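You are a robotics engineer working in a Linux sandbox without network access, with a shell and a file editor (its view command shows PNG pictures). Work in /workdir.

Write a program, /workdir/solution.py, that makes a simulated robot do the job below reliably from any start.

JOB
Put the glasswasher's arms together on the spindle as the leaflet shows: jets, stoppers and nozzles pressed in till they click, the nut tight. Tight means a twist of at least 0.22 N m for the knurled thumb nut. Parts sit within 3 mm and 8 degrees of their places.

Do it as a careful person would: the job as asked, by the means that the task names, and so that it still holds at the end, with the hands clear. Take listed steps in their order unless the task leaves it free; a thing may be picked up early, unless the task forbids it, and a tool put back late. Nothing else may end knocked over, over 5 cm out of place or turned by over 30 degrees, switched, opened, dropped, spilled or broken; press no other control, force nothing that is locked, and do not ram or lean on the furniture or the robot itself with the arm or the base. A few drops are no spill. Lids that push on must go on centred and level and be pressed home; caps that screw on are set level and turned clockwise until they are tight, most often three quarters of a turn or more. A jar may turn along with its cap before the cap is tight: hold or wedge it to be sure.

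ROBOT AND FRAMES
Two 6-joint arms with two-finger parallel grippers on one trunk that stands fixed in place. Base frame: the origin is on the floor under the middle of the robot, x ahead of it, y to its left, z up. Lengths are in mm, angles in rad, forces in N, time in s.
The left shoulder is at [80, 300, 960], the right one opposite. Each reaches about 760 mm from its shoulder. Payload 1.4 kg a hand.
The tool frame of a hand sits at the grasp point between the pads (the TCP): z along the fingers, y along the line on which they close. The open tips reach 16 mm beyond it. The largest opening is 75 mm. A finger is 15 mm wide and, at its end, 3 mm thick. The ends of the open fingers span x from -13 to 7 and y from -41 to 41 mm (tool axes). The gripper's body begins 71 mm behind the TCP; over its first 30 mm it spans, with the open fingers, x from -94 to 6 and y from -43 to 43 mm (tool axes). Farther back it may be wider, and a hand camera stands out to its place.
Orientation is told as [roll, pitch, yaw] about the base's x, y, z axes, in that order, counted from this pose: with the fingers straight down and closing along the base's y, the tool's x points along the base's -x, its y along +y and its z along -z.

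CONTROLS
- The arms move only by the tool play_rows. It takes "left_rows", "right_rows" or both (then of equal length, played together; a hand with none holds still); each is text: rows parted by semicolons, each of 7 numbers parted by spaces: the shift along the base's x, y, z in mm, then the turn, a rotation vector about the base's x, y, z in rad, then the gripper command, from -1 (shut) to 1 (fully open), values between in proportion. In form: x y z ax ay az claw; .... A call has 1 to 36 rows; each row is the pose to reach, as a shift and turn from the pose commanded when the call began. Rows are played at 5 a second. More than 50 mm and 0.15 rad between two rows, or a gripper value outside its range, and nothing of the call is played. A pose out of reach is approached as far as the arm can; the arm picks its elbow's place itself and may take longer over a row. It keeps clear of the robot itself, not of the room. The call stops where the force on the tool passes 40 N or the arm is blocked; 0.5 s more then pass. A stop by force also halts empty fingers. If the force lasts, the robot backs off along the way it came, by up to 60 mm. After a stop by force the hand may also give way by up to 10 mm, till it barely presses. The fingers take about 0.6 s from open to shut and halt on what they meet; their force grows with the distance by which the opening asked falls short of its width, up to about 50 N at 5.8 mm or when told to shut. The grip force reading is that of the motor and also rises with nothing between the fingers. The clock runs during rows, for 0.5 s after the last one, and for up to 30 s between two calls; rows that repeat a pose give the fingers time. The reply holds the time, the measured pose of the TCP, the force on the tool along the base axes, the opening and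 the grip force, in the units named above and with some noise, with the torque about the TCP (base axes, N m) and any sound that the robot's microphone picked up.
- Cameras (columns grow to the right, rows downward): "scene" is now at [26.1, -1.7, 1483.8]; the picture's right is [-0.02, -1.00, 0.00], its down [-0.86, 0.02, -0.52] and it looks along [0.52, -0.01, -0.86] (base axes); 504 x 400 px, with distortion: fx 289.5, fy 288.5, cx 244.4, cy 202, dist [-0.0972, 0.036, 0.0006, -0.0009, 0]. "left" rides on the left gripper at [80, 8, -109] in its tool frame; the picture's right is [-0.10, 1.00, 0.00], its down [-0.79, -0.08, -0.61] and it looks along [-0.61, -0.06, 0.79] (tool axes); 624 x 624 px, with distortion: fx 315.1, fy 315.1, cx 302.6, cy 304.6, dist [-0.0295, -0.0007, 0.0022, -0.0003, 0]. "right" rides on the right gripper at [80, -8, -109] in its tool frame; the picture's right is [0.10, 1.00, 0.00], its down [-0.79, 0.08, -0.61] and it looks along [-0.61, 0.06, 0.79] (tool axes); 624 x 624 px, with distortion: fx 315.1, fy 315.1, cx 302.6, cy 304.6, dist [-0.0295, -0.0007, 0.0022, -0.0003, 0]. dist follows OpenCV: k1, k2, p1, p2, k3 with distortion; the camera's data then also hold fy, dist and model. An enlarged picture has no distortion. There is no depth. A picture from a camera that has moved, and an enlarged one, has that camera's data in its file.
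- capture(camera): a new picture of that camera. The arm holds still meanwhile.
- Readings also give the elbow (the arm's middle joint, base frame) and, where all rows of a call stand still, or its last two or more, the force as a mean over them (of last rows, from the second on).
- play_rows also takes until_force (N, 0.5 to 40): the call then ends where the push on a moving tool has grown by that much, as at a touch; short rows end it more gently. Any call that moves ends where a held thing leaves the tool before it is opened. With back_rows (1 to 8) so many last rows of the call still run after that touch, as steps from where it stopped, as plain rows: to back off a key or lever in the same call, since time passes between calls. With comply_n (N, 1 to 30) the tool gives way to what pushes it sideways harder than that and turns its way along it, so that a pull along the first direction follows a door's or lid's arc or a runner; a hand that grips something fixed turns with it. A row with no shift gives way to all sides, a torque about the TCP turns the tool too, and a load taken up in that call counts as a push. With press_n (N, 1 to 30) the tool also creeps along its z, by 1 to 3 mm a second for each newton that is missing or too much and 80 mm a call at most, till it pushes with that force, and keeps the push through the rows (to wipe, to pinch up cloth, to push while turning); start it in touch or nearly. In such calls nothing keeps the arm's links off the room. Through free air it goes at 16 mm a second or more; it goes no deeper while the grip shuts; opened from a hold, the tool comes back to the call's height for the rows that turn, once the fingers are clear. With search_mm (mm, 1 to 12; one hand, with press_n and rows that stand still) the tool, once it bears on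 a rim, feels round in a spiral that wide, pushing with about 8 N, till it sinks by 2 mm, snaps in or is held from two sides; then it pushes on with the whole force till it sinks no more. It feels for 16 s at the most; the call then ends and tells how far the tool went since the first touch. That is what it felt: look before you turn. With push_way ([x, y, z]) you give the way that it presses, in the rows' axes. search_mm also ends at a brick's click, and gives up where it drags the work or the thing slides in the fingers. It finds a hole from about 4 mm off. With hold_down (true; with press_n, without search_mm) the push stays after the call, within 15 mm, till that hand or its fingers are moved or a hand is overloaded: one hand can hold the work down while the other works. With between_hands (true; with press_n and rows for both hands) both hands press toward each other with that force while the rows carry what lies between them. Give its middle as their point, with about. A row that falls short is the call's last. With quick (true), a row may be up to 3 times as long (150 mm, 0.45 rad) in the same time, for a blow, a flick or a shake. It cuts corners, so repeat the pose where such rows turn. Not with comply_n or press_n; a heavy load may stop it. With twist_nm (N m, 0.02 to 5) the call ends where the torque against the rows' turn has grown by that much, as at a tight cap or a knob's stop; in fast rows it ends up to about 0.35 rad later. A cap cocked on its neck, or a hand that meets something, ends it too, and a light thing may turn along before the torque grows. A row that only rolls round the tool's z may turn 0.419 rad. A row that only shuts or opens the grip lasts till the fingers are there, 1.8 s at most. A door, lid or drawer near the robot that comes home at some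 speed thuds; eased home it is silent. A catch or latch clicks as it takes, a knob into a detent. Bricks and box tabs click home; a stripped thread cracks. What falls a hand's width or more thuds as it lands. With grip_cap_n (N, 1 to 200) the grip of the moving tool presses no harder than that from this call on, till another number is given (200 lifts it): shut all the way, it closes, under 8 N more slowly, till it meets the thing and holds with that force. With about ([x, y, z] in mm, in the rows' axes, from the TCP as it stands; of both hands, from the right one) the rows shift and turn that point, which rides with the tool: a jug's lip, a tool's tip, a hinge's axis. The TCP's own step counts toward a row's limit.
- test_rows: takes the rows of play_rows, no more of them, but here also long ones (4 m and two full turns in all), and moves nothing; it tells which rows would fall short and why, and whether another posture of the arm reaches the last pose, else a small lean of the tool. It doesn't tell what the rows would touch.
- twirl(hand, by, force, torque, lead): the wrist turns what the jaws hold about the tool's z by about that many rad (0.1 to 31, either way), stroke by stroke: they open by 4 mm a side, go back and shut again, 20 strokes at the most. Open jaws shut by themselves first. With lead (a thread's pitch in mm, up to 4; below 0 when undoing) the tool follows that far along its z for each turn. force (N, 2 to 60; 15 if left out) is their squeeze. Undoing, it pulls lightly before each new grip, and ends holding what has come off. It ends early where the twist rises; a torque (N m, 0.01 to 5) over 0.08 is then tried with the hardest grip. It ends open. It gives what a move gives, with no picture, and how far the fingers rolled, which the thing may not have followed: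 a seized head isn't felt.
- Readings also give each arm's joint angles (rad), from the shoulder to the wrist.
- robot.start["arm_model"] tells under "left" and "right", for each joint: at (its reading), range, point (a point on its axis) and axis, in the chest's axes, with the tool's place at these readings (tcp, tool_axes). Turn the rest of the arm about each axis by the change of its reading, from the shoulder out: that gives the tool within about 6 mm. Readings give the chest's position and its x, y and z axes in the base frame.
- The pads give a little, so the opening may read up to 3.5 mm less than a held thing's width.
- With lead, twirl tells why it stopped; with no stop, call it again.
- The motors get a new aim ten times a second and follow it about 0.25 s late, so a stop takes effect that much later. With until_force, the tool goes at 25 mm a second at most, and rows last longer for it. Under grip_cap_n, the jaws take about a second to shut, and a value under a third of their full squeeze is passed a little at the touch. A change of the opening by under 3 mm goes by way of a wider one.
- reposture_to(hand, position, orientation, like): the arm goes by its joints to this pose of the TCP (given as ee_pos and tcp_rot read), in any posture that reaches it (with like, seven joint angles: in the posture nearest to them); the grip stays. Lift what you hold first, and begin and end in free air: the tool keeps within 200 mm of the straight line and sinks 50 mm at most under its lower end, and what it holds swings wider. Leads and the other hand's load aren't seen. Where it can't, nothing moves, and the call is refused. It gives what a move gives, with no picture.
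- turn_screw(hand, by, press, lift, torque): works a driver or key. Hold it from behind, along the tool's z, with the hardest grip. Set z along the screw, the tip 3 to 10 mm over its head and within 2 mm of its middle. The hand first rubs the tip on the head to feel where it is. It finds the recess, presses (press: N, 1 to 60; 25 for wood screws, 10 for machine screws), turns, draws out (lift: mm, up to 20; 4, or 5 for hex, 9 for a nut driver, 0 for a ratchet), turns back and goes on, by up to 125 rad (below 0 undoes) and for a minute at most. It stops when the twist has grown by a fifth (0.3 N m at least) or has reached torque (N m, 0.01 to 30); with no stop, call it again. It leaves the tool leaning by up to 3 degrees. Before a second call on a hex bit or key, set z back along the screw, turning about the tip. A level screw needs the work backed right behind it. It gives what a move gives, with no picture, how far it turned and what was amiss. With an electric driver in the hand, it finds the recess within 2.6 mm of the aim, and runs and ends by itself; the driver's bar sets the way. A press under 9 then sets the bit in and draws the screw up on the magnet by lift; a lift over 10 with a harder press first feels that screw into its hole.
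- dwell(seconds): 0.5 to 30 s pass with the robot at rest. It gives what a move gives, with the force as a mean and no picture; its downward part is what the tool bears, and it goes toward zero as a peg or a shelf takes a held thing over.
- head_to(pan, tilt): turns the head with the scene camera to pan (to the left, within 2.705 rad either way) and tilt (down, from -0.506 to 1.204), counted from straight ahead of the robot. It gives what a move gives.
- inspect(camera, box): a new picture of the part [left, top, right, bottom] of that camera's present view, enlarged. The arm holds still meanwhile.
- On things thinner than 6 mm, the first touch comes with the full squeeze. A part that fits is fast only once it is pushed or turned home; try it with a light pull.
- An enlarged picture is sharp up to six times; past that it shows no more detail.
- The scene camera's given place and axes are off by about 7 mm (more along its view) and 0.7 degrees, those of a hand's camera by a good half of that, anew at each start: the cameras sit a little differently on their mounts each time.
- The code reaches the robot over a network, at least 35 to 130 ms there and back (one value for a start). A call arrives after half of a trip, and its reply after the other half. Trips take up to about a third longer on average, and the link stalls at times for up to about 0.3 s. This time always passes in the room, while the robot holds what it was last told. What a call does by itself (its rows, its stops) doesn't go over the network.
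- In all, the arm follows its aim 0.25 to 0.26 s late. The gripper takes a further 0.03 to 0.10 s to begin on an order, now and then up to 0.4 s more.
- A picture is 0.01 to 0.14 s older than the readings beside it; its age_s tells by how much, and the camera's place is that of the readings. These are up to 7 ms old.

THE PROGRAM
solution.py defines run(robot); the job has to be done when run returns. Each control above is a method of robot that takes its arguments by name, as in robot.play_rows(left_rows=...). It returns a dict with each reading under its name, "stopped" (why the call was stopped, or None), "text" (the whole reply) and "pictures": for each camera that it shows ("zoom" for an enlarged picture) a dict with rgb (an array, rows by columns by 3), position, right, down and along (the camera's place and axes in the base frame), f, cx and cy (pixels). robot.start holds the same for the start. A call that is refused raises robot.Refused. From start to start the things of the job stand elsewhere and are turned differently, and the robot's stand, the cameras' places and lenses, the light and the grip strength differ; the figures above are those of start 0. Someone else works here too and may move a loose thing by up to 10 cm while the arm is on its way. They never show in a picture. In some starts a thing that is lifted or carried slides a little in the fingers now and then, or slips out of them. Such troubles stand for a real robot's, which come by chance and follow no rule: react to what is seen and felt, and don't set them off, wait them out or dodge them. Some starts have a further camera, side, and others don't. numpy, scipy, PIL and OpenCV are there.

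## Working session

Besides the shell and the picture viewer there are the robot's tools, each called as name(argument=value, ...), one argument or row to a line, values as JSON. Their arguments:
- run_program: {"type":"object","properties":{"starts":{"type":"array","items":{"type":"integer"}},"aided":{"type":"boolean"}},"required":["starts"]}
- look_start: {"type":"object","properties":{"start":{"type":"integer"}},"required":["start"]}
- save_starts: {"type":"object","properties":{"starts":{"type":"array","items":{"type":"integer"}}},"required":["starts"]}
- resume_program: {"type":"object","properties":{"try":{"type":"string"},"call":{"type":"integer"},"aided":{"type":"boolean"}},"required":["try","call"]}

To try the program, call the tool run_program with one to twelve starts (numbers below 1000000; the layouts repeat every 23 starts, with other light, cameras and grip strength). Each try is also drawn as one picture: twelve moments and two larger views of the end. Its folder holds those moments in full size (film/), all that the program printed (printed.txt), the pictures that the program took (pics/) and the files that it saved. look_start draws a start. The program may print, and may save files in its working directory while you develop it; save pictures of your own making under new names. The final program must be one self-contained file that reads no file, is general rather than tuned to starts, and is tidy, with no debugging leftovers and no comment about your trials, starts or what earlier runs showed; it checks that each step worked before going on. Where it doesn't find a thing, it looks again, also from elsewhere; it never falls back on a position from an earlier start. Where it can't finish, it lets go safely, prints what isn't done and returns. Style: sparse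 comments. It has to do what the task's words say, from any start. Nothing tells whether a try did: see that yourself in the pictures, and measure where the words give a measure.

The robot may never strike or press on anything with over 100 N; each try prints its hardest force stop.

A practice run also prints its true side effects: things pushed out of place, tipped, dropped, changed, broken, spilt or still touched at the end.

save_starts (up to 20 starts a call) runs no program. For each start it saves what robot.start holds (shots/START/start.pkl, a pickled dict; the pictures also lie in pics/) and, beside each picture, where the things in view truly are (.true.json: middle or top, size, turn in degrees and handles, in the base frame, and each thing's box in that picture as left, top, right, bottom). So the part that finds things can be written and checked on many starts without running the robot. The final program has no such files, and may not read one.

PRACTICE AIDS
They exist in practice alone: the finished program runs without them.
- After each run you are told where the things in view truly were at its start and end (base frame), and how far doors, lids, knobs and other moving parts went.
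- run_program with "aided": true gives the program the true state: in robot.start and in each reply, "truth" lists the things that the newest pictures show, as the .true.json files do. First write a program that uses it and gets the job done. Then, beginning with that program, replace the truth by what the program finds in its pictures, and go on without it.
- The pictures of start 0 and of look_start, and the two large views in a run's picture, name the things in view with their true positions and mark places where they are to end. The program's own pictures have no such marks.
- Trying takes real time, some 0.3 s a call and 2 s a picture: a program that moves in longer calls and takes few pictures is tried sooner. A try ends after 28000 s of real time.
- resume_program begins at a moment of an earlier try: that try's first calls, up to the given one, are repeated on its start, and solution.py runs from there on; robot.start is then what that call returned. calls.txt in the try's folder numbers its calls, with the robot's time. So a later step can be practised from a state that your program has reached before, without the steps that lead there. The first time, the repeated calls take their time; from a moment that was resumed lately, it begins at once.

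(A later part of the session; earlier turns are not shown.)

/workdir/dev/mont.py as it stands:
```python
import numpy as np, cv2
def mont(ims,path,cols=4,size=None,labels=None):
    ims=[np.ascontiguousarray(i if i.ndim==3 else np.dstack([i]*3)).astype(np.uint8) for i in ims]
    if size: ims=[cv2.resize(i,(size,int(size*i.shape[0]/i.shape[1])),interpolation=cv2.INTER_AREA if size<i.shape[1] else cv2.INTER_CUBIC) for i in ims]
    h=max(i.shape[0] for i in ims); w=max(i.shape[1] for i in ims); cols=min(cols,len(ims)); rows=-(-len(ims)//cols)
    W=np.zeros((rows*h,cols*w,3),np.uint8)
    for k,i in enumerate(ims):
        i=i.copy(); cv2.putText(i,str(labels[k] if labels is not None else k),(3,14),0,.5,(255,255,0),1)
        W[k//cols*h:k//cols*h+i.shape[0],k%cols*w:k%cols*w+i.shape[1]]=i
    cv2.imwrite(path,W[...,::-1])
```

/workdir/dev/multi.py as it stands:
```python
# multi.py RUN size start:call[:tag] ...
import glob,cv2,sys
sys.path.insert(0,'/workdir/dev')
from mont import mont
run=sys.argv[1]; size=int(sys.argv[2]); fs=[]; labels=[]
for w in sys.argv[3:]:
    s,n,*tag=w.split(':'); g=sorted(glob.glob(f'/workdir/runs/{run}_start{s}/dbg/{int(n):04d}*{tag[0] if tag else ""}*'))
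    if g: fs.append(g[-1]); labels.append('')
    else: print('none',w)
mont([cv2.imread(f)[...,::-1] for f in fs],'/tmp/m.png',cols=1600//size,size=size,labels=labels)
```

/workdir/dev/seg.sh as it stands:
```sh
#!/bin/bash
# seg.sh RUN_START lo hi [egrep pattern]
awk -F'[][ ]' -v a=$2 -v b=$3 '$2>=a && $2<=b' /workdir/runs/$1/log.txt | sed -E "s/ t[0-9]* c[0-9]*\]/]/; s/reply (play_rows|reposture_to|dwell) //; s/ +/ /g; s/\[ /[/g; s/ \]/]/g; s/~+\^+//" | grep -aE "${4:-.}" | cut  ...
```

```bash
cd /workdir && dev/seg.sh 043_start51 420 578 | cut -c1-200; ls runs/043_start51/dbg | sed -n '1,1000p' | awk -F_ '$1>=520 && $1<=660' | tr '\n' ' '
```

```text
[420] measure sleeve@[641. 193.8 739.8] yaw-0.0 tilt0.2 0.97 [0.39 -0.22 0.56] [0.03 -0.04 0.] True
[421] closed 23.30 57.00 width 25.00
[423] hold sleeve 0.98 [0.15 0.28 -0.46] [-0.13 -0.14 -0.02]
[423] carry T[488.4 -198.3 823.1] h-45 l52 drop 0.00
[425] hold sleeve 0.97 [0.39 0.18 0.24] [0.15 0.03 -0.03]
[426] lower 90.50 [-1.2 -1.4 90.82] [0.1 0.03 0.04] F [-4.85 4.82 -0.38]
[427] lower 83.50 [-1.25 -1.11 81.22] [0.2 0.17 0.09] F [3.46 -4.67 0.28]
[428] hold sleeve 0.96 [0.18 0.07 -0.12] [-0.05 0.1 -0.05]
[428] aim 0.79 [0.91 0.23 0.74]
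[428] line_up [-2.4 0. 0.36] height 4.86
[429] line_up [-0.4 0. 0.31] height 3.64
[430] swung 0 0 [-0.8 0.34 -2.67] F [0.3 0.8 0.4]
[431] pushed nudge [-1.67 1.53 -14.29] F [4.16 -5.12 -0.09]
[431] entered sleeve left T[487.4 -197.1 886.] h-45 l51 0 0 push [-1.67 1.53 -14.29]
[432] lower 15.00 [0.4 -0.28 16.63] [-0.2 -0.12 0.12] F [0.35 -0.78 1.48]
[433] lower -2.00 [-0.15 0.4 -0.17] [-0.12 -0.06 0.05] F [-1.89 1.81 1.73]
[436] measure sleeve@[493.7 -203.1 793.5] yaw-0.1 tilt0.0 0.87 [0.82 0.31 2.08] [1.14 1.07 0.] True
[436] relay rinse arm@[439.6 134.9 734.8] yaw-1.4 tilt8.8 None None
[436] relay rinse arm@[439.6 134.9 734.8] yaw-1.4 tilt8.8 None None
[436] !! trouble Missing(<<run_path>.Thing object at 0x7f546ae3a7b0>) 
[436] !! recover Missing rinse arm@[439.6 134.9 734.8] yaw-1.4 tilt8.8
[459] moved nozzle@[597.1 -444.8 739.9] yaw0.0 tilt0.0 to nozzle@[601.9 -455.6 747.2] yaw-68.1 tilt90.2 0.60
[459] moved nozzle@[459.1 -381.1 740.2] yaw0.0 tilt0.0 to nozzle@[455.1 -376. 747.2] yaw108.0 tilt90.2 0.54
[459] moved nut@[642.8 -311.6 740.3] yaw0.0 tilt0.1 to nut@[646.6 -316.8 757.8] yaw-50.7 tilt90.5 0.62
[459] review rinse arm@[441.1 139.3 739.5] yaw-1.5 tilt0.1 0.61 lacking []
[459] == fit rinse arm [493.68 -203.14 823.5] 1.74
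[459] grip right rinse arm@[441.1 139.3 739.5] yaw-1.5 tilt0.1 T[435.2 138.2 759.9] h10 l30 open 48.00 lift [0. 0. 40.] False
[465] measure rinse arm@[441.1 139.3 739.5] yaw-1.5 tilt0.1 0.77 [0.17 0.12 0.01] [0.06 -0.14 -0.07] True
[466] stage 0.55 [-0.41 0.91 4.23]
[467] stage 0.20 [1.64 -0.23 1.85]
[468] stage 0 [-0.4 -1.38 -1.35]
[470] at grasp [0.52 0.67 0.45] [0.19 0.04 0.05]
[471] measure rinse arm@[441.3 139.4 739.6] yaw-1.6 tilt0.1 0.63 [0.64 0.5 -0.09] [0.02 -0.18 -0.2] True
[472] closed 32.60 57.50 width 34.00
[474] hold rinse arm 0.72 [0.26 0.21 0.22] [1.14 -0.49 -0.37]
[474] carry T[487.2 -204.6 843.1] h12 l29 drop 0.00
[476] hold rinse arm 0.72 [0.1 -0. -0.33] [0.81 0.28 0.12]
[477] lower 60.50 [0.64 0.06 59.24] [-0.08 -0.06 -0.14] F [0.1 -0.54 -0.32]
[478] lower 53.50 [1.31 0.2 53.92] [-0.04 -0.24 -0.14] F [1.83 0.37 -0.93]
[479] hold rinse arm 0.71 [0.05 0.06 -0.17] [0.27 -0.05 -0.01]
[479] aim 0.87 [0.05 -0.05 0.06]
[479] line_up [-0.02 0. 1.65] height 8.19
[480] line_up [0.05 0. -1.39] height 6.93
[481] line_up [0.05 0. -0.17] height 7.37
[482] swung 0 0 [-0.35 -0.13 -4.89] F [-0.1 0.3 -1.]
[482] entered rinse arm right T[487.2 -204.6 885.4] h12 l28 0 0 nudge [-0.35 -0.13 -4.89]
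[483] lower 15.00 [0.65 0.13 15.] [0.14 0.09 -0.2] F [0.36 0.33 -0.05]
[484] lower -2.00 [2.08 0.46 -0.4] [0.26 -0.41 -0.2] F [0.11 -0.22 2.54]
[488] measure rinse arm@[493.7 -203.1 823.5] yaw-0.1 tilt0.0 0.71 [0.56 0.12 0.16] [0.05 -0. 0.01] True
[488] == fit bush [493.68 -203.14 841.5] 3.20
[488] grip right bush@[411.9 287.1 740.] yaw0.0 tilt0.1 T[408.2 280.8 757.3] h60 l49 open 46.00 lift [0. 0. 40.] False
[491] measure bush@[411.9 287.1 740.] yaw0.0 tilt0.1 0.76 [-0.83 -0.04 -0.14] [-0.3 0.05 -0.] True
[492] stage 0.55 [0.14 -2.07 -1.05]
[493] stage 0.20 [-0.24 1.88 0.27]
[494] stage 0 [-1.14 -0.15 -0.29]
[494] at grasp [-1.14 -0.15 -0.29] [-0.04 0.13 0.37]
[495] other 0.56 0.56
[495] measure bush@[411. 287.1 739.9] yaw-0.0 tilt0.4 0.56 [-0.24 -0.24 0.13] [-0.25 0.12 -0.] True
[496] closed 30.80 56.60 width 32.00
[498] hold bush 0.65 [-0.1 0.09 -0.49] [-0.04 -0. 0.02]
[498] carry T[485.8 -205.4 857.9] h15 l50 drop 0.00
[500] wider 0.49 0.49
[500] hold bush 0.49 [0.05 0. -0.81] [-1.14 4.6 -0.01]
[500] carry T[485. -205.6 858.1] h15 l54 drop 0.00
[502] wider 0.46 0.46
[502] hold bush 0.46 [-0. -0.06 -0.06] [0.2 0.17 -0.]
[503] lower 42.50 [-2.95 -0.71 35.43] [0.12 1.23 -0.13] F [-0.7 -0.05 1.22]
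[504] lower 35.50 [0.79 0.07 36.71] [0.37 0.01 -0.13] F [1.01 0.41 0.77]
[505] wider 0.56 0.57
[505] hold bush 0.56 [0.01 0.04 0.08] [-0.3 0.05 0.]
[505] aim 0.67 [-0.15 0.68 -0.14]
[505] line_up [0.78 0. 0.86] height 9.42
[506] swung 0 0 [-1.14 -1.07 -8.41] F [-1.5 -0.3 0.3]
[506] entered bush right T[484.3 -205.8 878.3] h15 l52 0 0 nudge [-1.14 -1.07 -8.41]
[507] lower -2.00 [-1.27 -0.29 0.6] [-0.03 0.27 -0.02] F [-3.65 -2. 5.97]
[510] measure bush@[493.7 -203.1 841.5] yaw-0.1 tilt0.0 0.72 [-0.94 0.51 0.15] [-0.36 1.37 0.] True
[510] relay nut@[646.6 -316.8 757.8] yaw-50.7 tilt90.5 T[369. 30. 757.8] h180 l90 5.19
[510] grip right nut@[646.6 -316.8 757.8] yaw-50.7 tilt90.5 T[635.5 -315.8 768.] h48 l38 open 32.00 lift [0. 0. 40.] False
[513] other 0.50 0.47
[513] measure nut@[646.6 -316.8 757.8] yaw-50.7 tilt90.5 0.50 [-3.77 -4.84 -0.35] [-4.45 -1.9 -21.03] True
[513] !! trouble Trouble('it lies otherwise') tool = grasp.updated(7)
[513] !! recover Trouble it lies otherwise
[515] relay nut@[642.8 -321.7 757.5] yaw-76.8 tilt95.2 T[369. 30. 757.8] h180 l90 6.20
[515] grip right nut@[642.8 -321.7 757.5] yaw-76.8 tilt95.2 T[634.8 -315.7 767.7] h27 l22 open 32.00 lift [0. 0. 40.] False
[518] other 0.52 0.56
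[518] measure nut@[642.8 -321.7 757.5] yaw-76.8 tilt95.2 0.52 [-4.46 -2.24 0.03] [-0.45 -0.04 -43.4] True
[518] !! trouble Trouble('it lies otherwise') tool = grasp.updated(7)
[518] !! recover Trouble it lies otherwise
[520] relay nut@[638.4 -323.9 757.5] yaw-119.2 tilt95.6 T[369. 30. 757.8] h180 l90 5.64
[520] grip right nut@[638.4 -323.9 757.5] yaw-119.2 tilt95.6 T[636.6 -314.1 767.7] h-16 l22 open 32.00 lift [0. 0. 40.] False
[523] other 0.52 0.56
[523] measure nut@[638.4 -323.9 757.5] yaw-119.2 tilt95.6 0.52 [-7.42 6.57 -0.53] [-2.97 3.43 -40.75] True
[523] !! trouble Trouble('it lies otherwise') tool = grasp.updated(7)
[523] !! recover Trouble it lies otherwise
[525] relay nut@[630.9 -317.4 757.] yaw-159.8 tilt100.0 T[300. -9. 757.8] h90 l90 8.48
[525] grip right nut@[630.9 -317.4 757.] yaw-159.8 tilt100.0 T[634.9 -314.7 765.9] h33 l30 open 49.60 lift [0. 0. 40.] False
[528] other 0.64 0.61
[528] measure nut@[630.9 -317.4 757.] yaw-159.8 tilt100.0 0.64 [-2.12 -2.11 -3.31] [4.32 -7.43 -1.33] True
[530] other 0.60 0.60
[530] measure nut@[628.8 -319.5 753.6] yaw157.7 tilt91.4 0.60 [0.17 0.1 -0.83] [2.05 -3.75 -0.22] True
[531] stage 0.55 [-1.72 0.86 -0.59]
[532] stage 0.20 [0.82 0.57 1.13]
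[533] stage 0 [-2.11 0.54 -1.86]
[535] at grasp [1.38 0.25 0.07] [0.33 -0.48 0.4]
[536] other 0.58 0.58
[536] measure nut@[629. -319.4 752.8] yaw62.3 tilt87.1 0.58 [0.7 0.85 -0.44] [1.91 -2.27 -0.62] True
[537] closed 34.00 56.70 width 35.60
[539] hold nut 0.67 [-0.11 0.18 0.67] [1.2 -1.98 0.31]
[539] carry T[300.2 -1.7 769.3] h90 l20 drop 0.00
[541] wider 0.49 0.71
[541] hold nut 0.71 [-0.28 -1.27 -2.73] [32.94 -2.72 0.44]
[541] carry T[300.6 7.2 771.5] h89 l-10 drop 0.00
[543] hold nut 0.77 [-0.13 -0.22 0.15] [2.08 0. 0.01]
[544] lower 8.00 [-0.58 -0.88 7.88] [-0.15 0.05 -0.2] F [-1.57 -3.84 0.12]
[545] lower -1.50 [-1.22 -2.05 2.76] [-0.57 0.27 -0.25] F [-0.44 -0.04 4.42]
[549] other 0.35 0.46
[549] measure nut@[300. -9. 757.8] yaw90.0 tilt90.0 0.77 [-1.31 -2.7 0.6] [-69.28 -69.26 69.31] True
[549] relay nut@[298.7 -11.7 758.4] yaw0.0 tilt180.0 T[300. -9. 757.8] h90 l90 5.53
[549] grip right nut@[298.7 -11.7 758.4] yaw0.0 tilt180.0 T[297.6 -11.4 759.9] h-15 l-33 open 49.60 lift [0. 0. 40.] False
[552] other 0.67 0.67
[552] measure nut@[298.7 -11.7 758.4] yaw0.0 tilt180.0 0.67 [2. -1.53 0.53] [0.02 0.01 -0.] True
[554] other 0.68 0.68
[554] measure nut@[300.7 -13.2 758.9] yaw-0.0 tilt180.0 0.68 [-0.21 -0.27 0.42] [0.01 -0. -0.] True
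[555] stage 0.55 [1.29 0.5 -0.14]
[556] stage 0.20 [-1.08 -0. -1.3]
[557] stage 0 [-1.68 -0.96 0.14]
[559] at grasp [-1.39 -0.75 -0.15] [-0.38 0.12 -0.09]
[560] measure nut@[300.5 -13.5 759.4] yaw-0.0 tilt180.0 0.81 [0.19 0.41 0.13] [-0.01 -0.01 0.] True
[561] closed 34.40 57.00 width 35.60
[563] hold nut 0.85 [-0.19 0.23 0.18] [-0.26 -0.77 -0.01]
[563] carry T[300.2 -10.2 758.5] h90 l47 drop 0.00
[565] hold nut 0.86 [-1.04 -0.13 0.62] [0.07 -0.25 -0.25]
[566] lower 8.00 [-1.46 -1.07 6.76] [-0.36 0.33 0.06] F [-0.64 -0.19 0.73]
[567] lower -1.50 [0.69 0.74 0.55] [0.11 -0.22 0.06] F [0.02 -0.18 1.48]
[571] other 0.40 0.74
[571] measure nut@[300. -9. 757.8] yaw90.0 tilt90.0 0.74 [11.31 -3.9 -0.15] [0.41 0.69 -1.02] True
[571] relay nut@[311.3 -12.9 757.6] yaw148.7 tilt89.6 T[300. 60. 740.] h-0 l-180 3.17
[571] grip left nut@[311.3 -12.9 757.6] yaw148.7 tilt89.6 T[311.7 7.7 766.3] h-91 l52 open 49.60 lift [0. 0. 40.] False
[577] other 0.65 0.64
[577] measure nut@[311.3 -12.9 757.6] yaw148.7 tilt89.6 0.65 [3.16 -0.21 -0.43] [-0.23 -0.19 3.47] True
0523_17_measure.jpg 0528_18_measure.jpg 0530_19_measure.jpg 0536_20_measure.jpg 0539_21_hold.jpg 0541_22_hold.jpg 0543_23_hold.jpg 0549_24_measure.jpg 0552_25_measure.jpg 0554_26_measure.jpg 0560_27_measure.jpg 0563_28_hold.jpg 0565_29_hold.jpg 0571_30_measure.jpg 0577_31_measure.jpg 0579_32_measure.jpg 0584_33_measure.jpg 0587_34_hold.jpg 0589_35_hold.jpg 0595_36_measure.jpg 0601_37_measure.jpg 0604_38_measure.jpg 0608_39_measure.jpg 0611_40_hold.jpg 0613_41_hold.jpg 0616_42_hold.jpg 0616_43_aim.jpg 0629_44_measure.jpg 0639_45_measure.jpg 0659_46_measure.jpg 
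```

```bash
cd /workdir && cat src/l_watch.py src/m_handling.py
```

```text
# The left hand's viewpoints (x, y, z, heading and lean in degrees); the right hand's mirror them.
VIEWPOINTS = [(300, 330, 990, 0, -5), (290, 510, 980, 25, 0), (390, 580, 960, 50, 10), (450, 560, 960, -30, 20),
              (500, 480, 950, 10, 22), (520, 330, 960, -5, 20), (470, 400, 920, -75, 30), (380, 300, 930, -100, -10),
              (450, 230, 940, 65, 5), (510, 170, 960, -25, 25), (480, 80, 950, -70, 30), (400, 60, 950, 15, 20),
              (310, 110, 970, -20, -5)]


class Watch:
    """Both hands, and what their cameras tell of the table."""

    def __init__(self, robot):
        self.hands = [Hand(robot, side) for side in SIDES]
        self.active, self.scene = self.hands[0], Scene()
        self.spots = None  # points of the table among the things

    @property
    def stand(self):
        return self.scene.of(STAND)[0]

    def lacking(self):
        return [kind for kind in FIXTURES + PARTS if len(self.scene.of(kind)) < kind.count]

    def park(self, hand):
        if norm(gap(hand.pose, hand.home)[:3]) > 40:
            hand.travel(self.scene, hand.home)

    def take_turn(self, hand):
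        for other in self.hands:
            if other is not hand:
                self.park(other)
        hand.lost |= hand is not self.active  # a stop of the other arm resets this one's command too
        self.active = hand

    def viewpoints(self, shift=(0, 0, 0), swing=0):
        return [(hand, frame(tool_axes(SIDES[hand.side] * (heading + swing) * DEG, lean * DEG),
                             (vec(x, y, z) + shift) * [1, SIDES[hand.side], 1]))
                for hand in self.hands for x, y, z, heading, lean in VIEWPOINTS]

    def viewpoints_near(self, place, count=7):
        def distance(viewpoint):
            camera = viewpoint[0].camera_at(viewpoint[1])
            pixel = camera.project(place)
            seen = camera.local(place)[2] > 50 and camera.shows(pixel, 50)
            return norm(camera.eye - place) + 1e3 * (not seen or sample(covered(camera), pixel[None, None])[0, 0])

        viewpoints = self.viewpoints()
        return [viewpoints[k] for k in sorted(np.argsort([distance(viewpoint) for viewpoint in viewpoints])[:count])]

    def photograph(self, viewpoints):
        pictures = []
        for hand, pose in viewpoints:
            try:
                self.take_turn(hand)
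                hand.travel(self.scene, pose)
            except Trouble:
                continue
            if hand.opening < 70:
                hand.set_opening(75)
            pictures.append(hand.look())
        return pictures

    def calibrate(self, pictures):
        calibration = Calibration({hand.side: hand.chain for hand in self.hands}, pictures)
        calibration.align_pairs()
        calibration.adjust()
        for hand in self.hands:
            own = [picture for picture in pictures if picture.side == hand.side]
            share = fit_fingers(hand.chain, own)
            note("fingers", hand.side, len(own), share, gap(hand.chain.grip, np.eye(4)))  #dev
            white = np.median([gripper_grey(picture) for picture in own], 0)
            for picture in own:
                picture.white, picture.tool = white, picture.tool @ hand.chain.grip
            hand.lens = own[0]

    def survey(self):
        pictures = self.photograph(self.viewpoints())
        self.calibrate(pictures)
        find_things(self.scene, Overhead(pictures), FIXTURES + PARTS, 3.)
        if len(self.scene.things) < 8 and not self.search(lambda: len(self.scene.things) >= 8, first=1):
            raise Trouble("the things are not to be seen")
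        change = levelling(self.scene)
        note("levelling", apply(change, [500, 0, 740]) - [500, 0, 740], turn_of(change[:3, :3]) / DEG)  #dev
        for hand in self.hands:
            hand.chain.rebase(change)
        for picture in pictures:
            picture.pose, picture.tool = change @ picture.pose, change @ picture.tool
        for thing in self.scene.things[1:]:
            thing.pose = change @ thing.pose
            if thing.kind in (STAND, RACK, WASH, RINSE):
                thing.pose = level(np.r_[thing.pose[:2, 3], TABLE], yaw_of(thing.pose))
        for thing in self.scene.things[1:]:
            thing.pose, share = identify(thing.kind, thing.pose, self.scene.without(thing), pictures)
            note("found", thing, share)  #dev
            if thing.kind.round and share < .55:
                self.scene.things.remove(thing)
        find_things(self.scene, Overhead(pictures), FIXTURES + PARTS)
        keep("survey", pictures)  #dev
        note("second find", *[f"{fmt(t)} {t.share:.2f}" for t in self.scene.things[-3:]], len(self.scene.things))  #dev
        if self.lacking():
            self.search(lambda: not self.lacking(), first=1)
        if not self.scene.of(STAND):
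            raise Trouble("the stand is not to be seen")
        outline = np.vstack([apply(thing.pose, thing.kind.solids[0].points) for thing in self.scene.things[1:]])
        planes = ConvexHull(outline[:, :2]).equations
        grid = np.array(list(product(range(300, 640, 15), range(-540, 541, 15), [TABLE])))
        self.spots = grid[(grid[:, :2] @ planes[:, :2].T + planes[:, 2] < 0).all(1)]

    def review(self, pictures):
        """Brings what is known of the loose parts up to date."""
        for thing in self.scene.loose():
            others = self.scene.without(thing)
            if len(others.views(pictures, thing.middle, thing.kind.radius * .7)) >= 3:
                pose, share = identify(thing.kind, thing.pose, others, pictures)
                if share < .25:
                    note("gone", thing, share)  #dev
                    self.scene.things.remove(thing)
                elif norm(apply(pose, thing.kind.centre) - thing.middle) > 2.5 or pose[:3, 2] @ thing.pose[:3, 2] < .95:
                    note("moved", thing, "to", Thing(thing.kind, pose), share)  #dev
                    thing.pose = pose
        known = len(self.scene.things)  #dev
        find_things(self.scene, Overhead(pictures), FIXTURES + PARTS, 1.5)
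        note("review", *[f"{fmt(t)} {t.share:.2f}" for t in self.scene.things[known:]], "lacking", [k.name for k in self.lacking()])  #dev
        keep("review", (self, pictures))  #dev

    def search(self, found, place=None, first=0):
        """Looks round a place, then over the whole table from changing viewpoints, till found() says so."""
        rounds = [self.viewpoints(), self.viewpoints((-15, -45, -10), 25), self.viewpoints((-40, 40, 25), -25)][first:]
        for viewpoints in ([] if place is None else [self.viewpoints_near(place)]) + rounds:
            self.review(self.photograph(viewpoints))
            if found():
                return True
        return False


class Handling(Watch):
    """Picks things up and puts them down."""

    def __init__(self, robot):
        super().__init__(robot)
        self.shunned = []  # poses of the tool at grasps that have come to nothing
        self.alarms = []  # where a close-up has missed a part; if it is found there again, it is just hard to see
        self.origin = None  # where the held thing was taken from

    def planner(self, bold=False):
        return Planner(self.hands, self.scene, self.shunned, bold)

    def close_up(self, hand, kind, point):
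        return hand.zoom(point, kind.radius + 14 if kind.round else 70)

    def sight(self, picture, thing, point):
        """A close-up of a point of a thing, with all that may hide it there."""
        held = [(hand.held.kind.solids, hand.pose @ hand.hold) for hand in self.hands if hand.held not in (None, thing)]
        picture = copy(picture)
        picture.blocked = covered(picture, held, int(picture.f / 220))
        ray, radius = np.linspace(picture.eye, point, 60), 35 if thing.kind.round else 100
        near = [other for other in self.scene.without(thing, self.active.held).things
                if other.distance(ray, radius + 1).min() < radius]
        return picture, [(gripper(picture.opening)[:-2], picture.tool)] + [(o.kind.solids, o.pose) for o in near]

    def measure(self, hand, thing, point):
        """Looks closely at a thing; tells whether it is still about where it was, or None if it is hidden."""
        kind = thing.kind
        view = self.sight(self.close_up(hand, kind, point), thing, point)
        if len(outline(view[0], kind.solids, thing.pose, view[1])[0]) < 35:
            note("measure", thing, "hidden")  #dev
            show("hidden", view[0], (kind.solids, thing.pose))  #dev
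            return None
        pose, share = close_fit(view, kind.solids, thing.pose, slack(kind, thing.pose, 1.2), kind.centre)
        guesses = [(thing.pose, slack(kind, thing.pose, 5) * (1, 1, 1, 1, 1, 2))]
        if kind.stem:
            guesses.insert(0, (flipped(kind, thing.pose), slack(kind, flipped(kind, thing.pose), 1.2)))
        for start, spread in guesses:
            if share < (.7 if kind.round else .55) and not thing.fitted:
                other = close_fit(view, kind.solids, start, spread, kind.centre)
                note("  other", share, other[1])  #dev
                if other[1] > max(share + .1, .55):
                    pose, share = other
        if share < .45 and kind.round and not thing.fitted:
            fits = [close_fit(view, kind.solids, start, slack(kind, start, 3), kind.centre)
                    for start in rests(kind, thing.middle, self.scene)]
            pose, share = max([(pose, share)] + [fit for fit in fits if fit[1] > .65], key=lambda fit: fit[1])
        there = share > .55 or share > .3 and (filling([view], kind, pose) > .4 if kind.round else share > .4)
        note("measure", thing, share, gap(pose, thing.pose)[:3], gap(pose, thing.pose)[3:] / DEG, there)  #dev
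        show("measure", view[0], (kind.solids, pose), text=f"{share:.2f}")  #dev
        if there:
            thing.pose = pose
        return bool(there)

    def measure_hold(self, hand, picture=None):
        """Finds how the held thing sits in the fingers; tells whether it has slid or swivelled."""
        thing, kind = hand.held, hand.held.kind
        picture = picture or self.close_up(hand, kind, apply(hand.pose, hand.pinch))
        tool, pinch = picture.tool, apply(inverse(hand.hold), hand.pinch)
        expected, view = tool @ hand.hold, self.sight(picture, thing, apply(tool, hand.pinch))
        across = unit(np.cross(tool[:3, 1], UP))
        axes = np.kron(np.eye(2), np.c_[across, tool[:3, 1], np.cross(across, tool[:3, 1])])
        pose, share = close_fit(view, kind.solids, expected, axes * vec(.8, .4, 1.6, .02, .08, .02), pinch, 2.)
        if share < .62:
            spread = axes * vec(2, .4, 3, .2 if kind.round else .03, .15, .08)
            wider = close_fit(view, kind.solids, expected, spread, pinch, 2.)
            note("  wider", share, wider[1])  #dev
            if wider[1] > share + .08:
                pose, share = wider
        change = gap(pose @ frame(position=pinch), expected @ frame(position=pinch))
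        note("hold", kind.name, share, change[:3], change[3:] / DEG)  #dev
        show("hold", picture, (kind.solids, pose), text=f"{share:.2f}")  #dev
        if share < .3:
            return False
        hand.take(thing, inverse(tool) @ pose, hand.pinch, hand.width)
        return norm(change[:3]) > 3 or norm(change[3:]) > 4 * DEG

    def look_at(self, thing, skip=0):
        """Takes a hand to where its camera has a clear view of a thing; further such places differ in heading."""
        others, options, headings = self.scene.without(thing), [], []
        for hand, heading, lean, back in product(self.hands, HEADINGS, vec(0, 20, 35, 48) * DEG, (0, 50, 90)):
            tool = frame(tool_axes(heading, lean), thing.middle + turn(heading * UP) @ [-back, 0, 60])
            if (awkward := posture_cost(hand, tool)) is not None:
                options.append((awkward + (hand is not self.active) + back / 200, hand, heading, tool))
        for _, hand, heading, tool in sorted(options, key=lambda option: option[0]):
            q = hand.chain.reach(tool)
            if (q is None or any(abs(wrap(heading - other)) < .6 for other in headings)
                    or hand.clearance(self.scene, tool, 75, q) < 8 or hidden(hand, others, tool, thing.middle)):
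                continue
            headings.append(heading)
            if len(headings) > skip:
                self.take_turn(hand)
                if hand.opening < 70 and hand.chain.reach(moved(tool, 40 * UP)) is not None:
                    hand.travel(self.scene, moved(tool, 40 * UP))
                hand.set_opening(75)
                hand.travel(self.scene, tool)
                return hand
        return None

    def shows_there(self, thing, within):
        """Whether a look from here, or else from two other sides, shows a thing that near its pose."""
        pose = thing.pose
        for skip in (None, 0, 1):
            hand = self.active if skip is None else self.look_at(thing, skip)
            if hand and self.measure(hand, thing, thing.middle) and norm(gap(thing.pose, pose)[:3]) < within:
                return True
            thing.pose = pose
        return False

    def grip(self, grasp):
        hand, thing = grasp.hand, grasp.thing
        note("grip", hand.side, thing, grasp.tool, "open", grasp.opening, "lift", grasp.lift, grasp.cramped)  #dev
        self.take_turn(hand)
        hand.set_opening(grasp.opening)
        hand.travel(self.scene, moved(grasp.tool, grasp.lift))
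        thing.pose, hand.width, site = grasp.pose, grasp.width, apply(grasp.tool, grasp.pinch)
        self.shunned.append(grasp.tool)
        if self.measure(hand, thing, site) is False and all(norm(thing.middle - place) > 4 for place in self.alarms):
            self.alarms.append(thing.middle)
            raise Missing(thing)
        tool = grasp.updated(7)
        if norm(gap(tool, grasp.tool)[:3]) > 1.5:  # the play of the joints may have misled the camera
            hand.settle_at(moved(tool, .85 * grasp.lift), grasp.pinch, 1.5, 2)
            self.measure(hand, thing, site)
            tool = grasp.updated(5)
        for share in (.8, .6, .4, .2, 0) if grasp.cramped else (.55, .2, 0):
            stage = moved(tool, share * grasp.lift)
            hand.nudge(stage, grasp.pinch, 8.)
            miss = hand.settle_at(stage, grasp.pinch, 1.8, int(grasp.cramped))
            note("  stage", share, miss)  #dev
            if max(norm(miss[:2]), miss[2]) > 8:
                raise Trouble("the fingers meet something")
        miss = hand.settle_at(tool, grasp.pinch, 1.3)
        note("  at grasp", miss, gap(hand.pose, tool)[3:] / DEG)  #dev
        self.measure(hand, thing, site)
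        if norm(miss) > 3.5 or norm(apply(thing.pose, grasp.site) - apply(tool, grasp.pinch)) > 4:
            raise Trouble("it is not amid the pads")
        hand.set_opening(0)
        note("  closed", hand.opening, hand.reply[hand.side + "_finger_force"], "width", grasp.width)  #dev
        if not grasp.width - 4.5 < hand.opening < grasp.width + 2:
            raise Missing(thing)
        hand.take(thing, squeezed(thing.kind, inverse(hand.pose) @ thing.pose, grasp.site), grasp.pinch, grasp.width)
        self.origin = Goal(thing.kind, [thing.pose], drop=10.)

    def pick(self, grasp):
        self.grip(grasp)
        hand = grasp.hand
        hand.weight, start, heard = grasp.thing.kind.weight, hand.pose, len(hand.clicks)
        hand.follow(hand.line(moved(start, 4 * UP)) + hand.line(moved(start, grasp.lift), moved(start, 4 * UP)), 12.)
        del hand.clicks[heard:]  # a plug that is drawn out of a socket may pop
        self.measure_hold(hand)
        return hand

    def carry(self, hand, goal):
        """Brings the held thing over its goal; tells the pose it is to have there and how high it is let go."""
        for _ in range(3):
            plans = (self.planner(bold).put(hand, hand.held, hand.hold, hand.width, goal) for bold in (False, True))
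            if (plan := next(filter(None, plans), None)) is None:
                break
            _, tool, drop = plan
            pose = tool @ hand.hold
            note("carry", tool, "drop", drop)  #dev
            hand.travel(self.scene, moved(tool, goal.rise * UP))
            if not self.measure_hold(hand):
                return pose, drop
        raise Trouble("no way to put it down")

    def lower(self, hand, pose, height, step=4., **options):
        """Takes the held thing to a height over a pose; tells how far above that it stays."""
        tool = moved(pose @ inverse(hand.hold), height * UP)
        if hand.follow(hand.line(tool)[:-1] + [hand.near_angles(tool, hand.spot)], step, **options):
            raise Trouble("stopped on the way")
        note("  lower", height, hand.foot - pose[:3, 3], gap(hand.pose @ hand.hold, pose)[3:] / DEG, "F", hand.force)  #dev
        return hand.foot[2] - pose[2, 3] - height

    def let_go(self, hand, play, rise, rests=True, retreat=0.):
        if rests and hand.weight:
            hand.weight = 0.
            hand.relax()
        hand.release()
        hand.set_opening(hand.width + 2 * play)
        if retreat:
            hand.glide(moved(hand.pose, -retreat * hand.pose[:3, 2]), 6.)
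        hand.rise(rise)

    def set_down(self, hand, goal):
        thing = hand.held
        pose, drop = self.carry(hand, goal)
        self.lower(hand, pose, drop + 8, 8.)
        for depth in (1.5, 5):
            if self.lower(hand, pose, drop - depth, free=False) > depth - 1 and not drop:
                break
        self.let_go(hand, goal.play, goal.rise - drop, not drop, goal.retreat)
        thing.pose = goal.poses[0] if thing.kind.round else pose
        if goal.retreat or self.measure(hand, thing, apply(pose @ inverse(hand.hold), hand.pinch)) is False:
            raise Missing(thing)

    def put_away(self, hand):
        """Sets the held thing down on a free spot, or else back where it was."""
        planner, thing = self.planner(), hand.held
        goals = [*islice(planner.stopovers(thing, self.spots), 20), self.origin,
                 *islice(planner.stopovers(thing, self.spots, "lying"), 30 * thing.kind.round)]
        for goal in goals:
            if planner.put(hand, thing, hand.hold, hand.width, goal):
                return self.set_down(hand, goal)
        self.drop_gently(hand)

    def drop_gently(self, hand):
        """Lets go just over a free spot, however the thing is held."""
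        thing, others = hand.held, self.scene.without(hand.held)
        axes = [level((0, 0, 0), yaw) @ frame(hand.pose[:3, :3]) for yaw in sorted(HEADINGS, key=abs)]
        for goal, tool in product(islice(self.planner().stopovers(thing, self.spots), 12), axes):
            points = apply(tool @ hand.hold, thing.kind.skin)
            tool = moved(tool, goal.poses[0][:3, 3] - np.r_[points.mean(0)[:2], points[:, 2].min() - 3])
            tool = moved(tool, max(3 - hand.clearance(Scene([]), tool, hand.width + 14), 0) * UP)
            if (q := hand.chain.reach(tool)) is not None and hand.room_at(others, q) > 1.5:
                hand.travel(self.scene, tool)
                self.let_go(hand, 7, 30, False)
                raise Missing(thing)
        raise Trouble("nowhere to put it down")

    def tow(self, grasp, changes):
        hand, thing = grasp.hand, grasp.thing
        self.grip(grasp)
        start, before = hand.pose, thing.pose
        hand.follow([hand.line(change @ start, change @ start)[-1] for change in changes], 12., free=False)
        after = hand.pose @ hand.hold
        self.let_go(hand, 7, 40)
        thing.pose = level(np.r_[after[:2, 3], before[2, 3]], yaw_of(after))
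        if not self.shows_there(thing, 5):
            raise Missing(thing)

    def poise(self, hand, pose, mouth):
        """Comes down to just over a pose's mouth, along the way in which the shoulder swings."""
        slant = hand.swing(pose[:3, 3] + mouth * UP)[:, 1]
        for height in (14, 7):
            self.lower(hand, moved(pose, height * (slant / slant[2] - UP)), mouth + height, 6.)

    def touch(self, thing, hand, tool, tip):
        """Sets the shut fingertips on a part's top; tells the tool's pose there."""
        self.take_turn(hand)
        hand.set_opening(0)
        hand.travel(self.scene, moved(tool, 20 * UP))
        hand.hold, hand.spot, hand.clicks = frame(position=tip), tip, []
        self.poise(hand, tool @ hand.hold, 0.)
        if self.measure(hand, thing, thing.middle) is False:
            raise Missing(thing)
        hand.line_up(tip, thing.top, .8)
        hand.swing_by(tip, thing.top[2] - 2 - hand.foot[2], free=False)
        note("  touched", hand.foot - thing.top, hand.force)  #dev
        return moved(tool, thing.top - apply(tool, tip))

    def rake(self, thing):
        """Sweeps a small part that cannot be gripped out of its nook, if there is a way, and has it sought anew."""
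        planner = self.planner()
        if plan := thing.kind.round and not planner.move([thing], None) and planner.rake(thing):
            start, end, hand, hand.spot = plan
            note("rake", hand.side, thing, start, end)  #dev
            self.take_turn(hand)
            hand.set_opening(0)
            hand.hold = frame(position=hand.spot)
            hand.travel(self.scene, moved(start, 25 * UP))
            for height in (14, 6, 0):
                hand.settle_at(moved(start, height * UP), hand.spot, 1.3, 3)
            note("  rake from", hand.foot - apply(start, hand.spot), hand.force)  #dev
            hand.glide(end, 4., free=False)
            note("  raked", hand.foot - apply(end, hand.spot), hand.force)  #dev
            hand.relax()
            hand.rise(20)
            raise Missing(thing)
```

```bash
cd /workdir && python3 dev/multi.py 043 400 51:513 51:528 51:536 51:539 51:543 51:549 51:560 51:563 51:571 51:584 51:587 51:589 51:595 51:604 51:611 51:639 && echo ok
```

```text
ok
```

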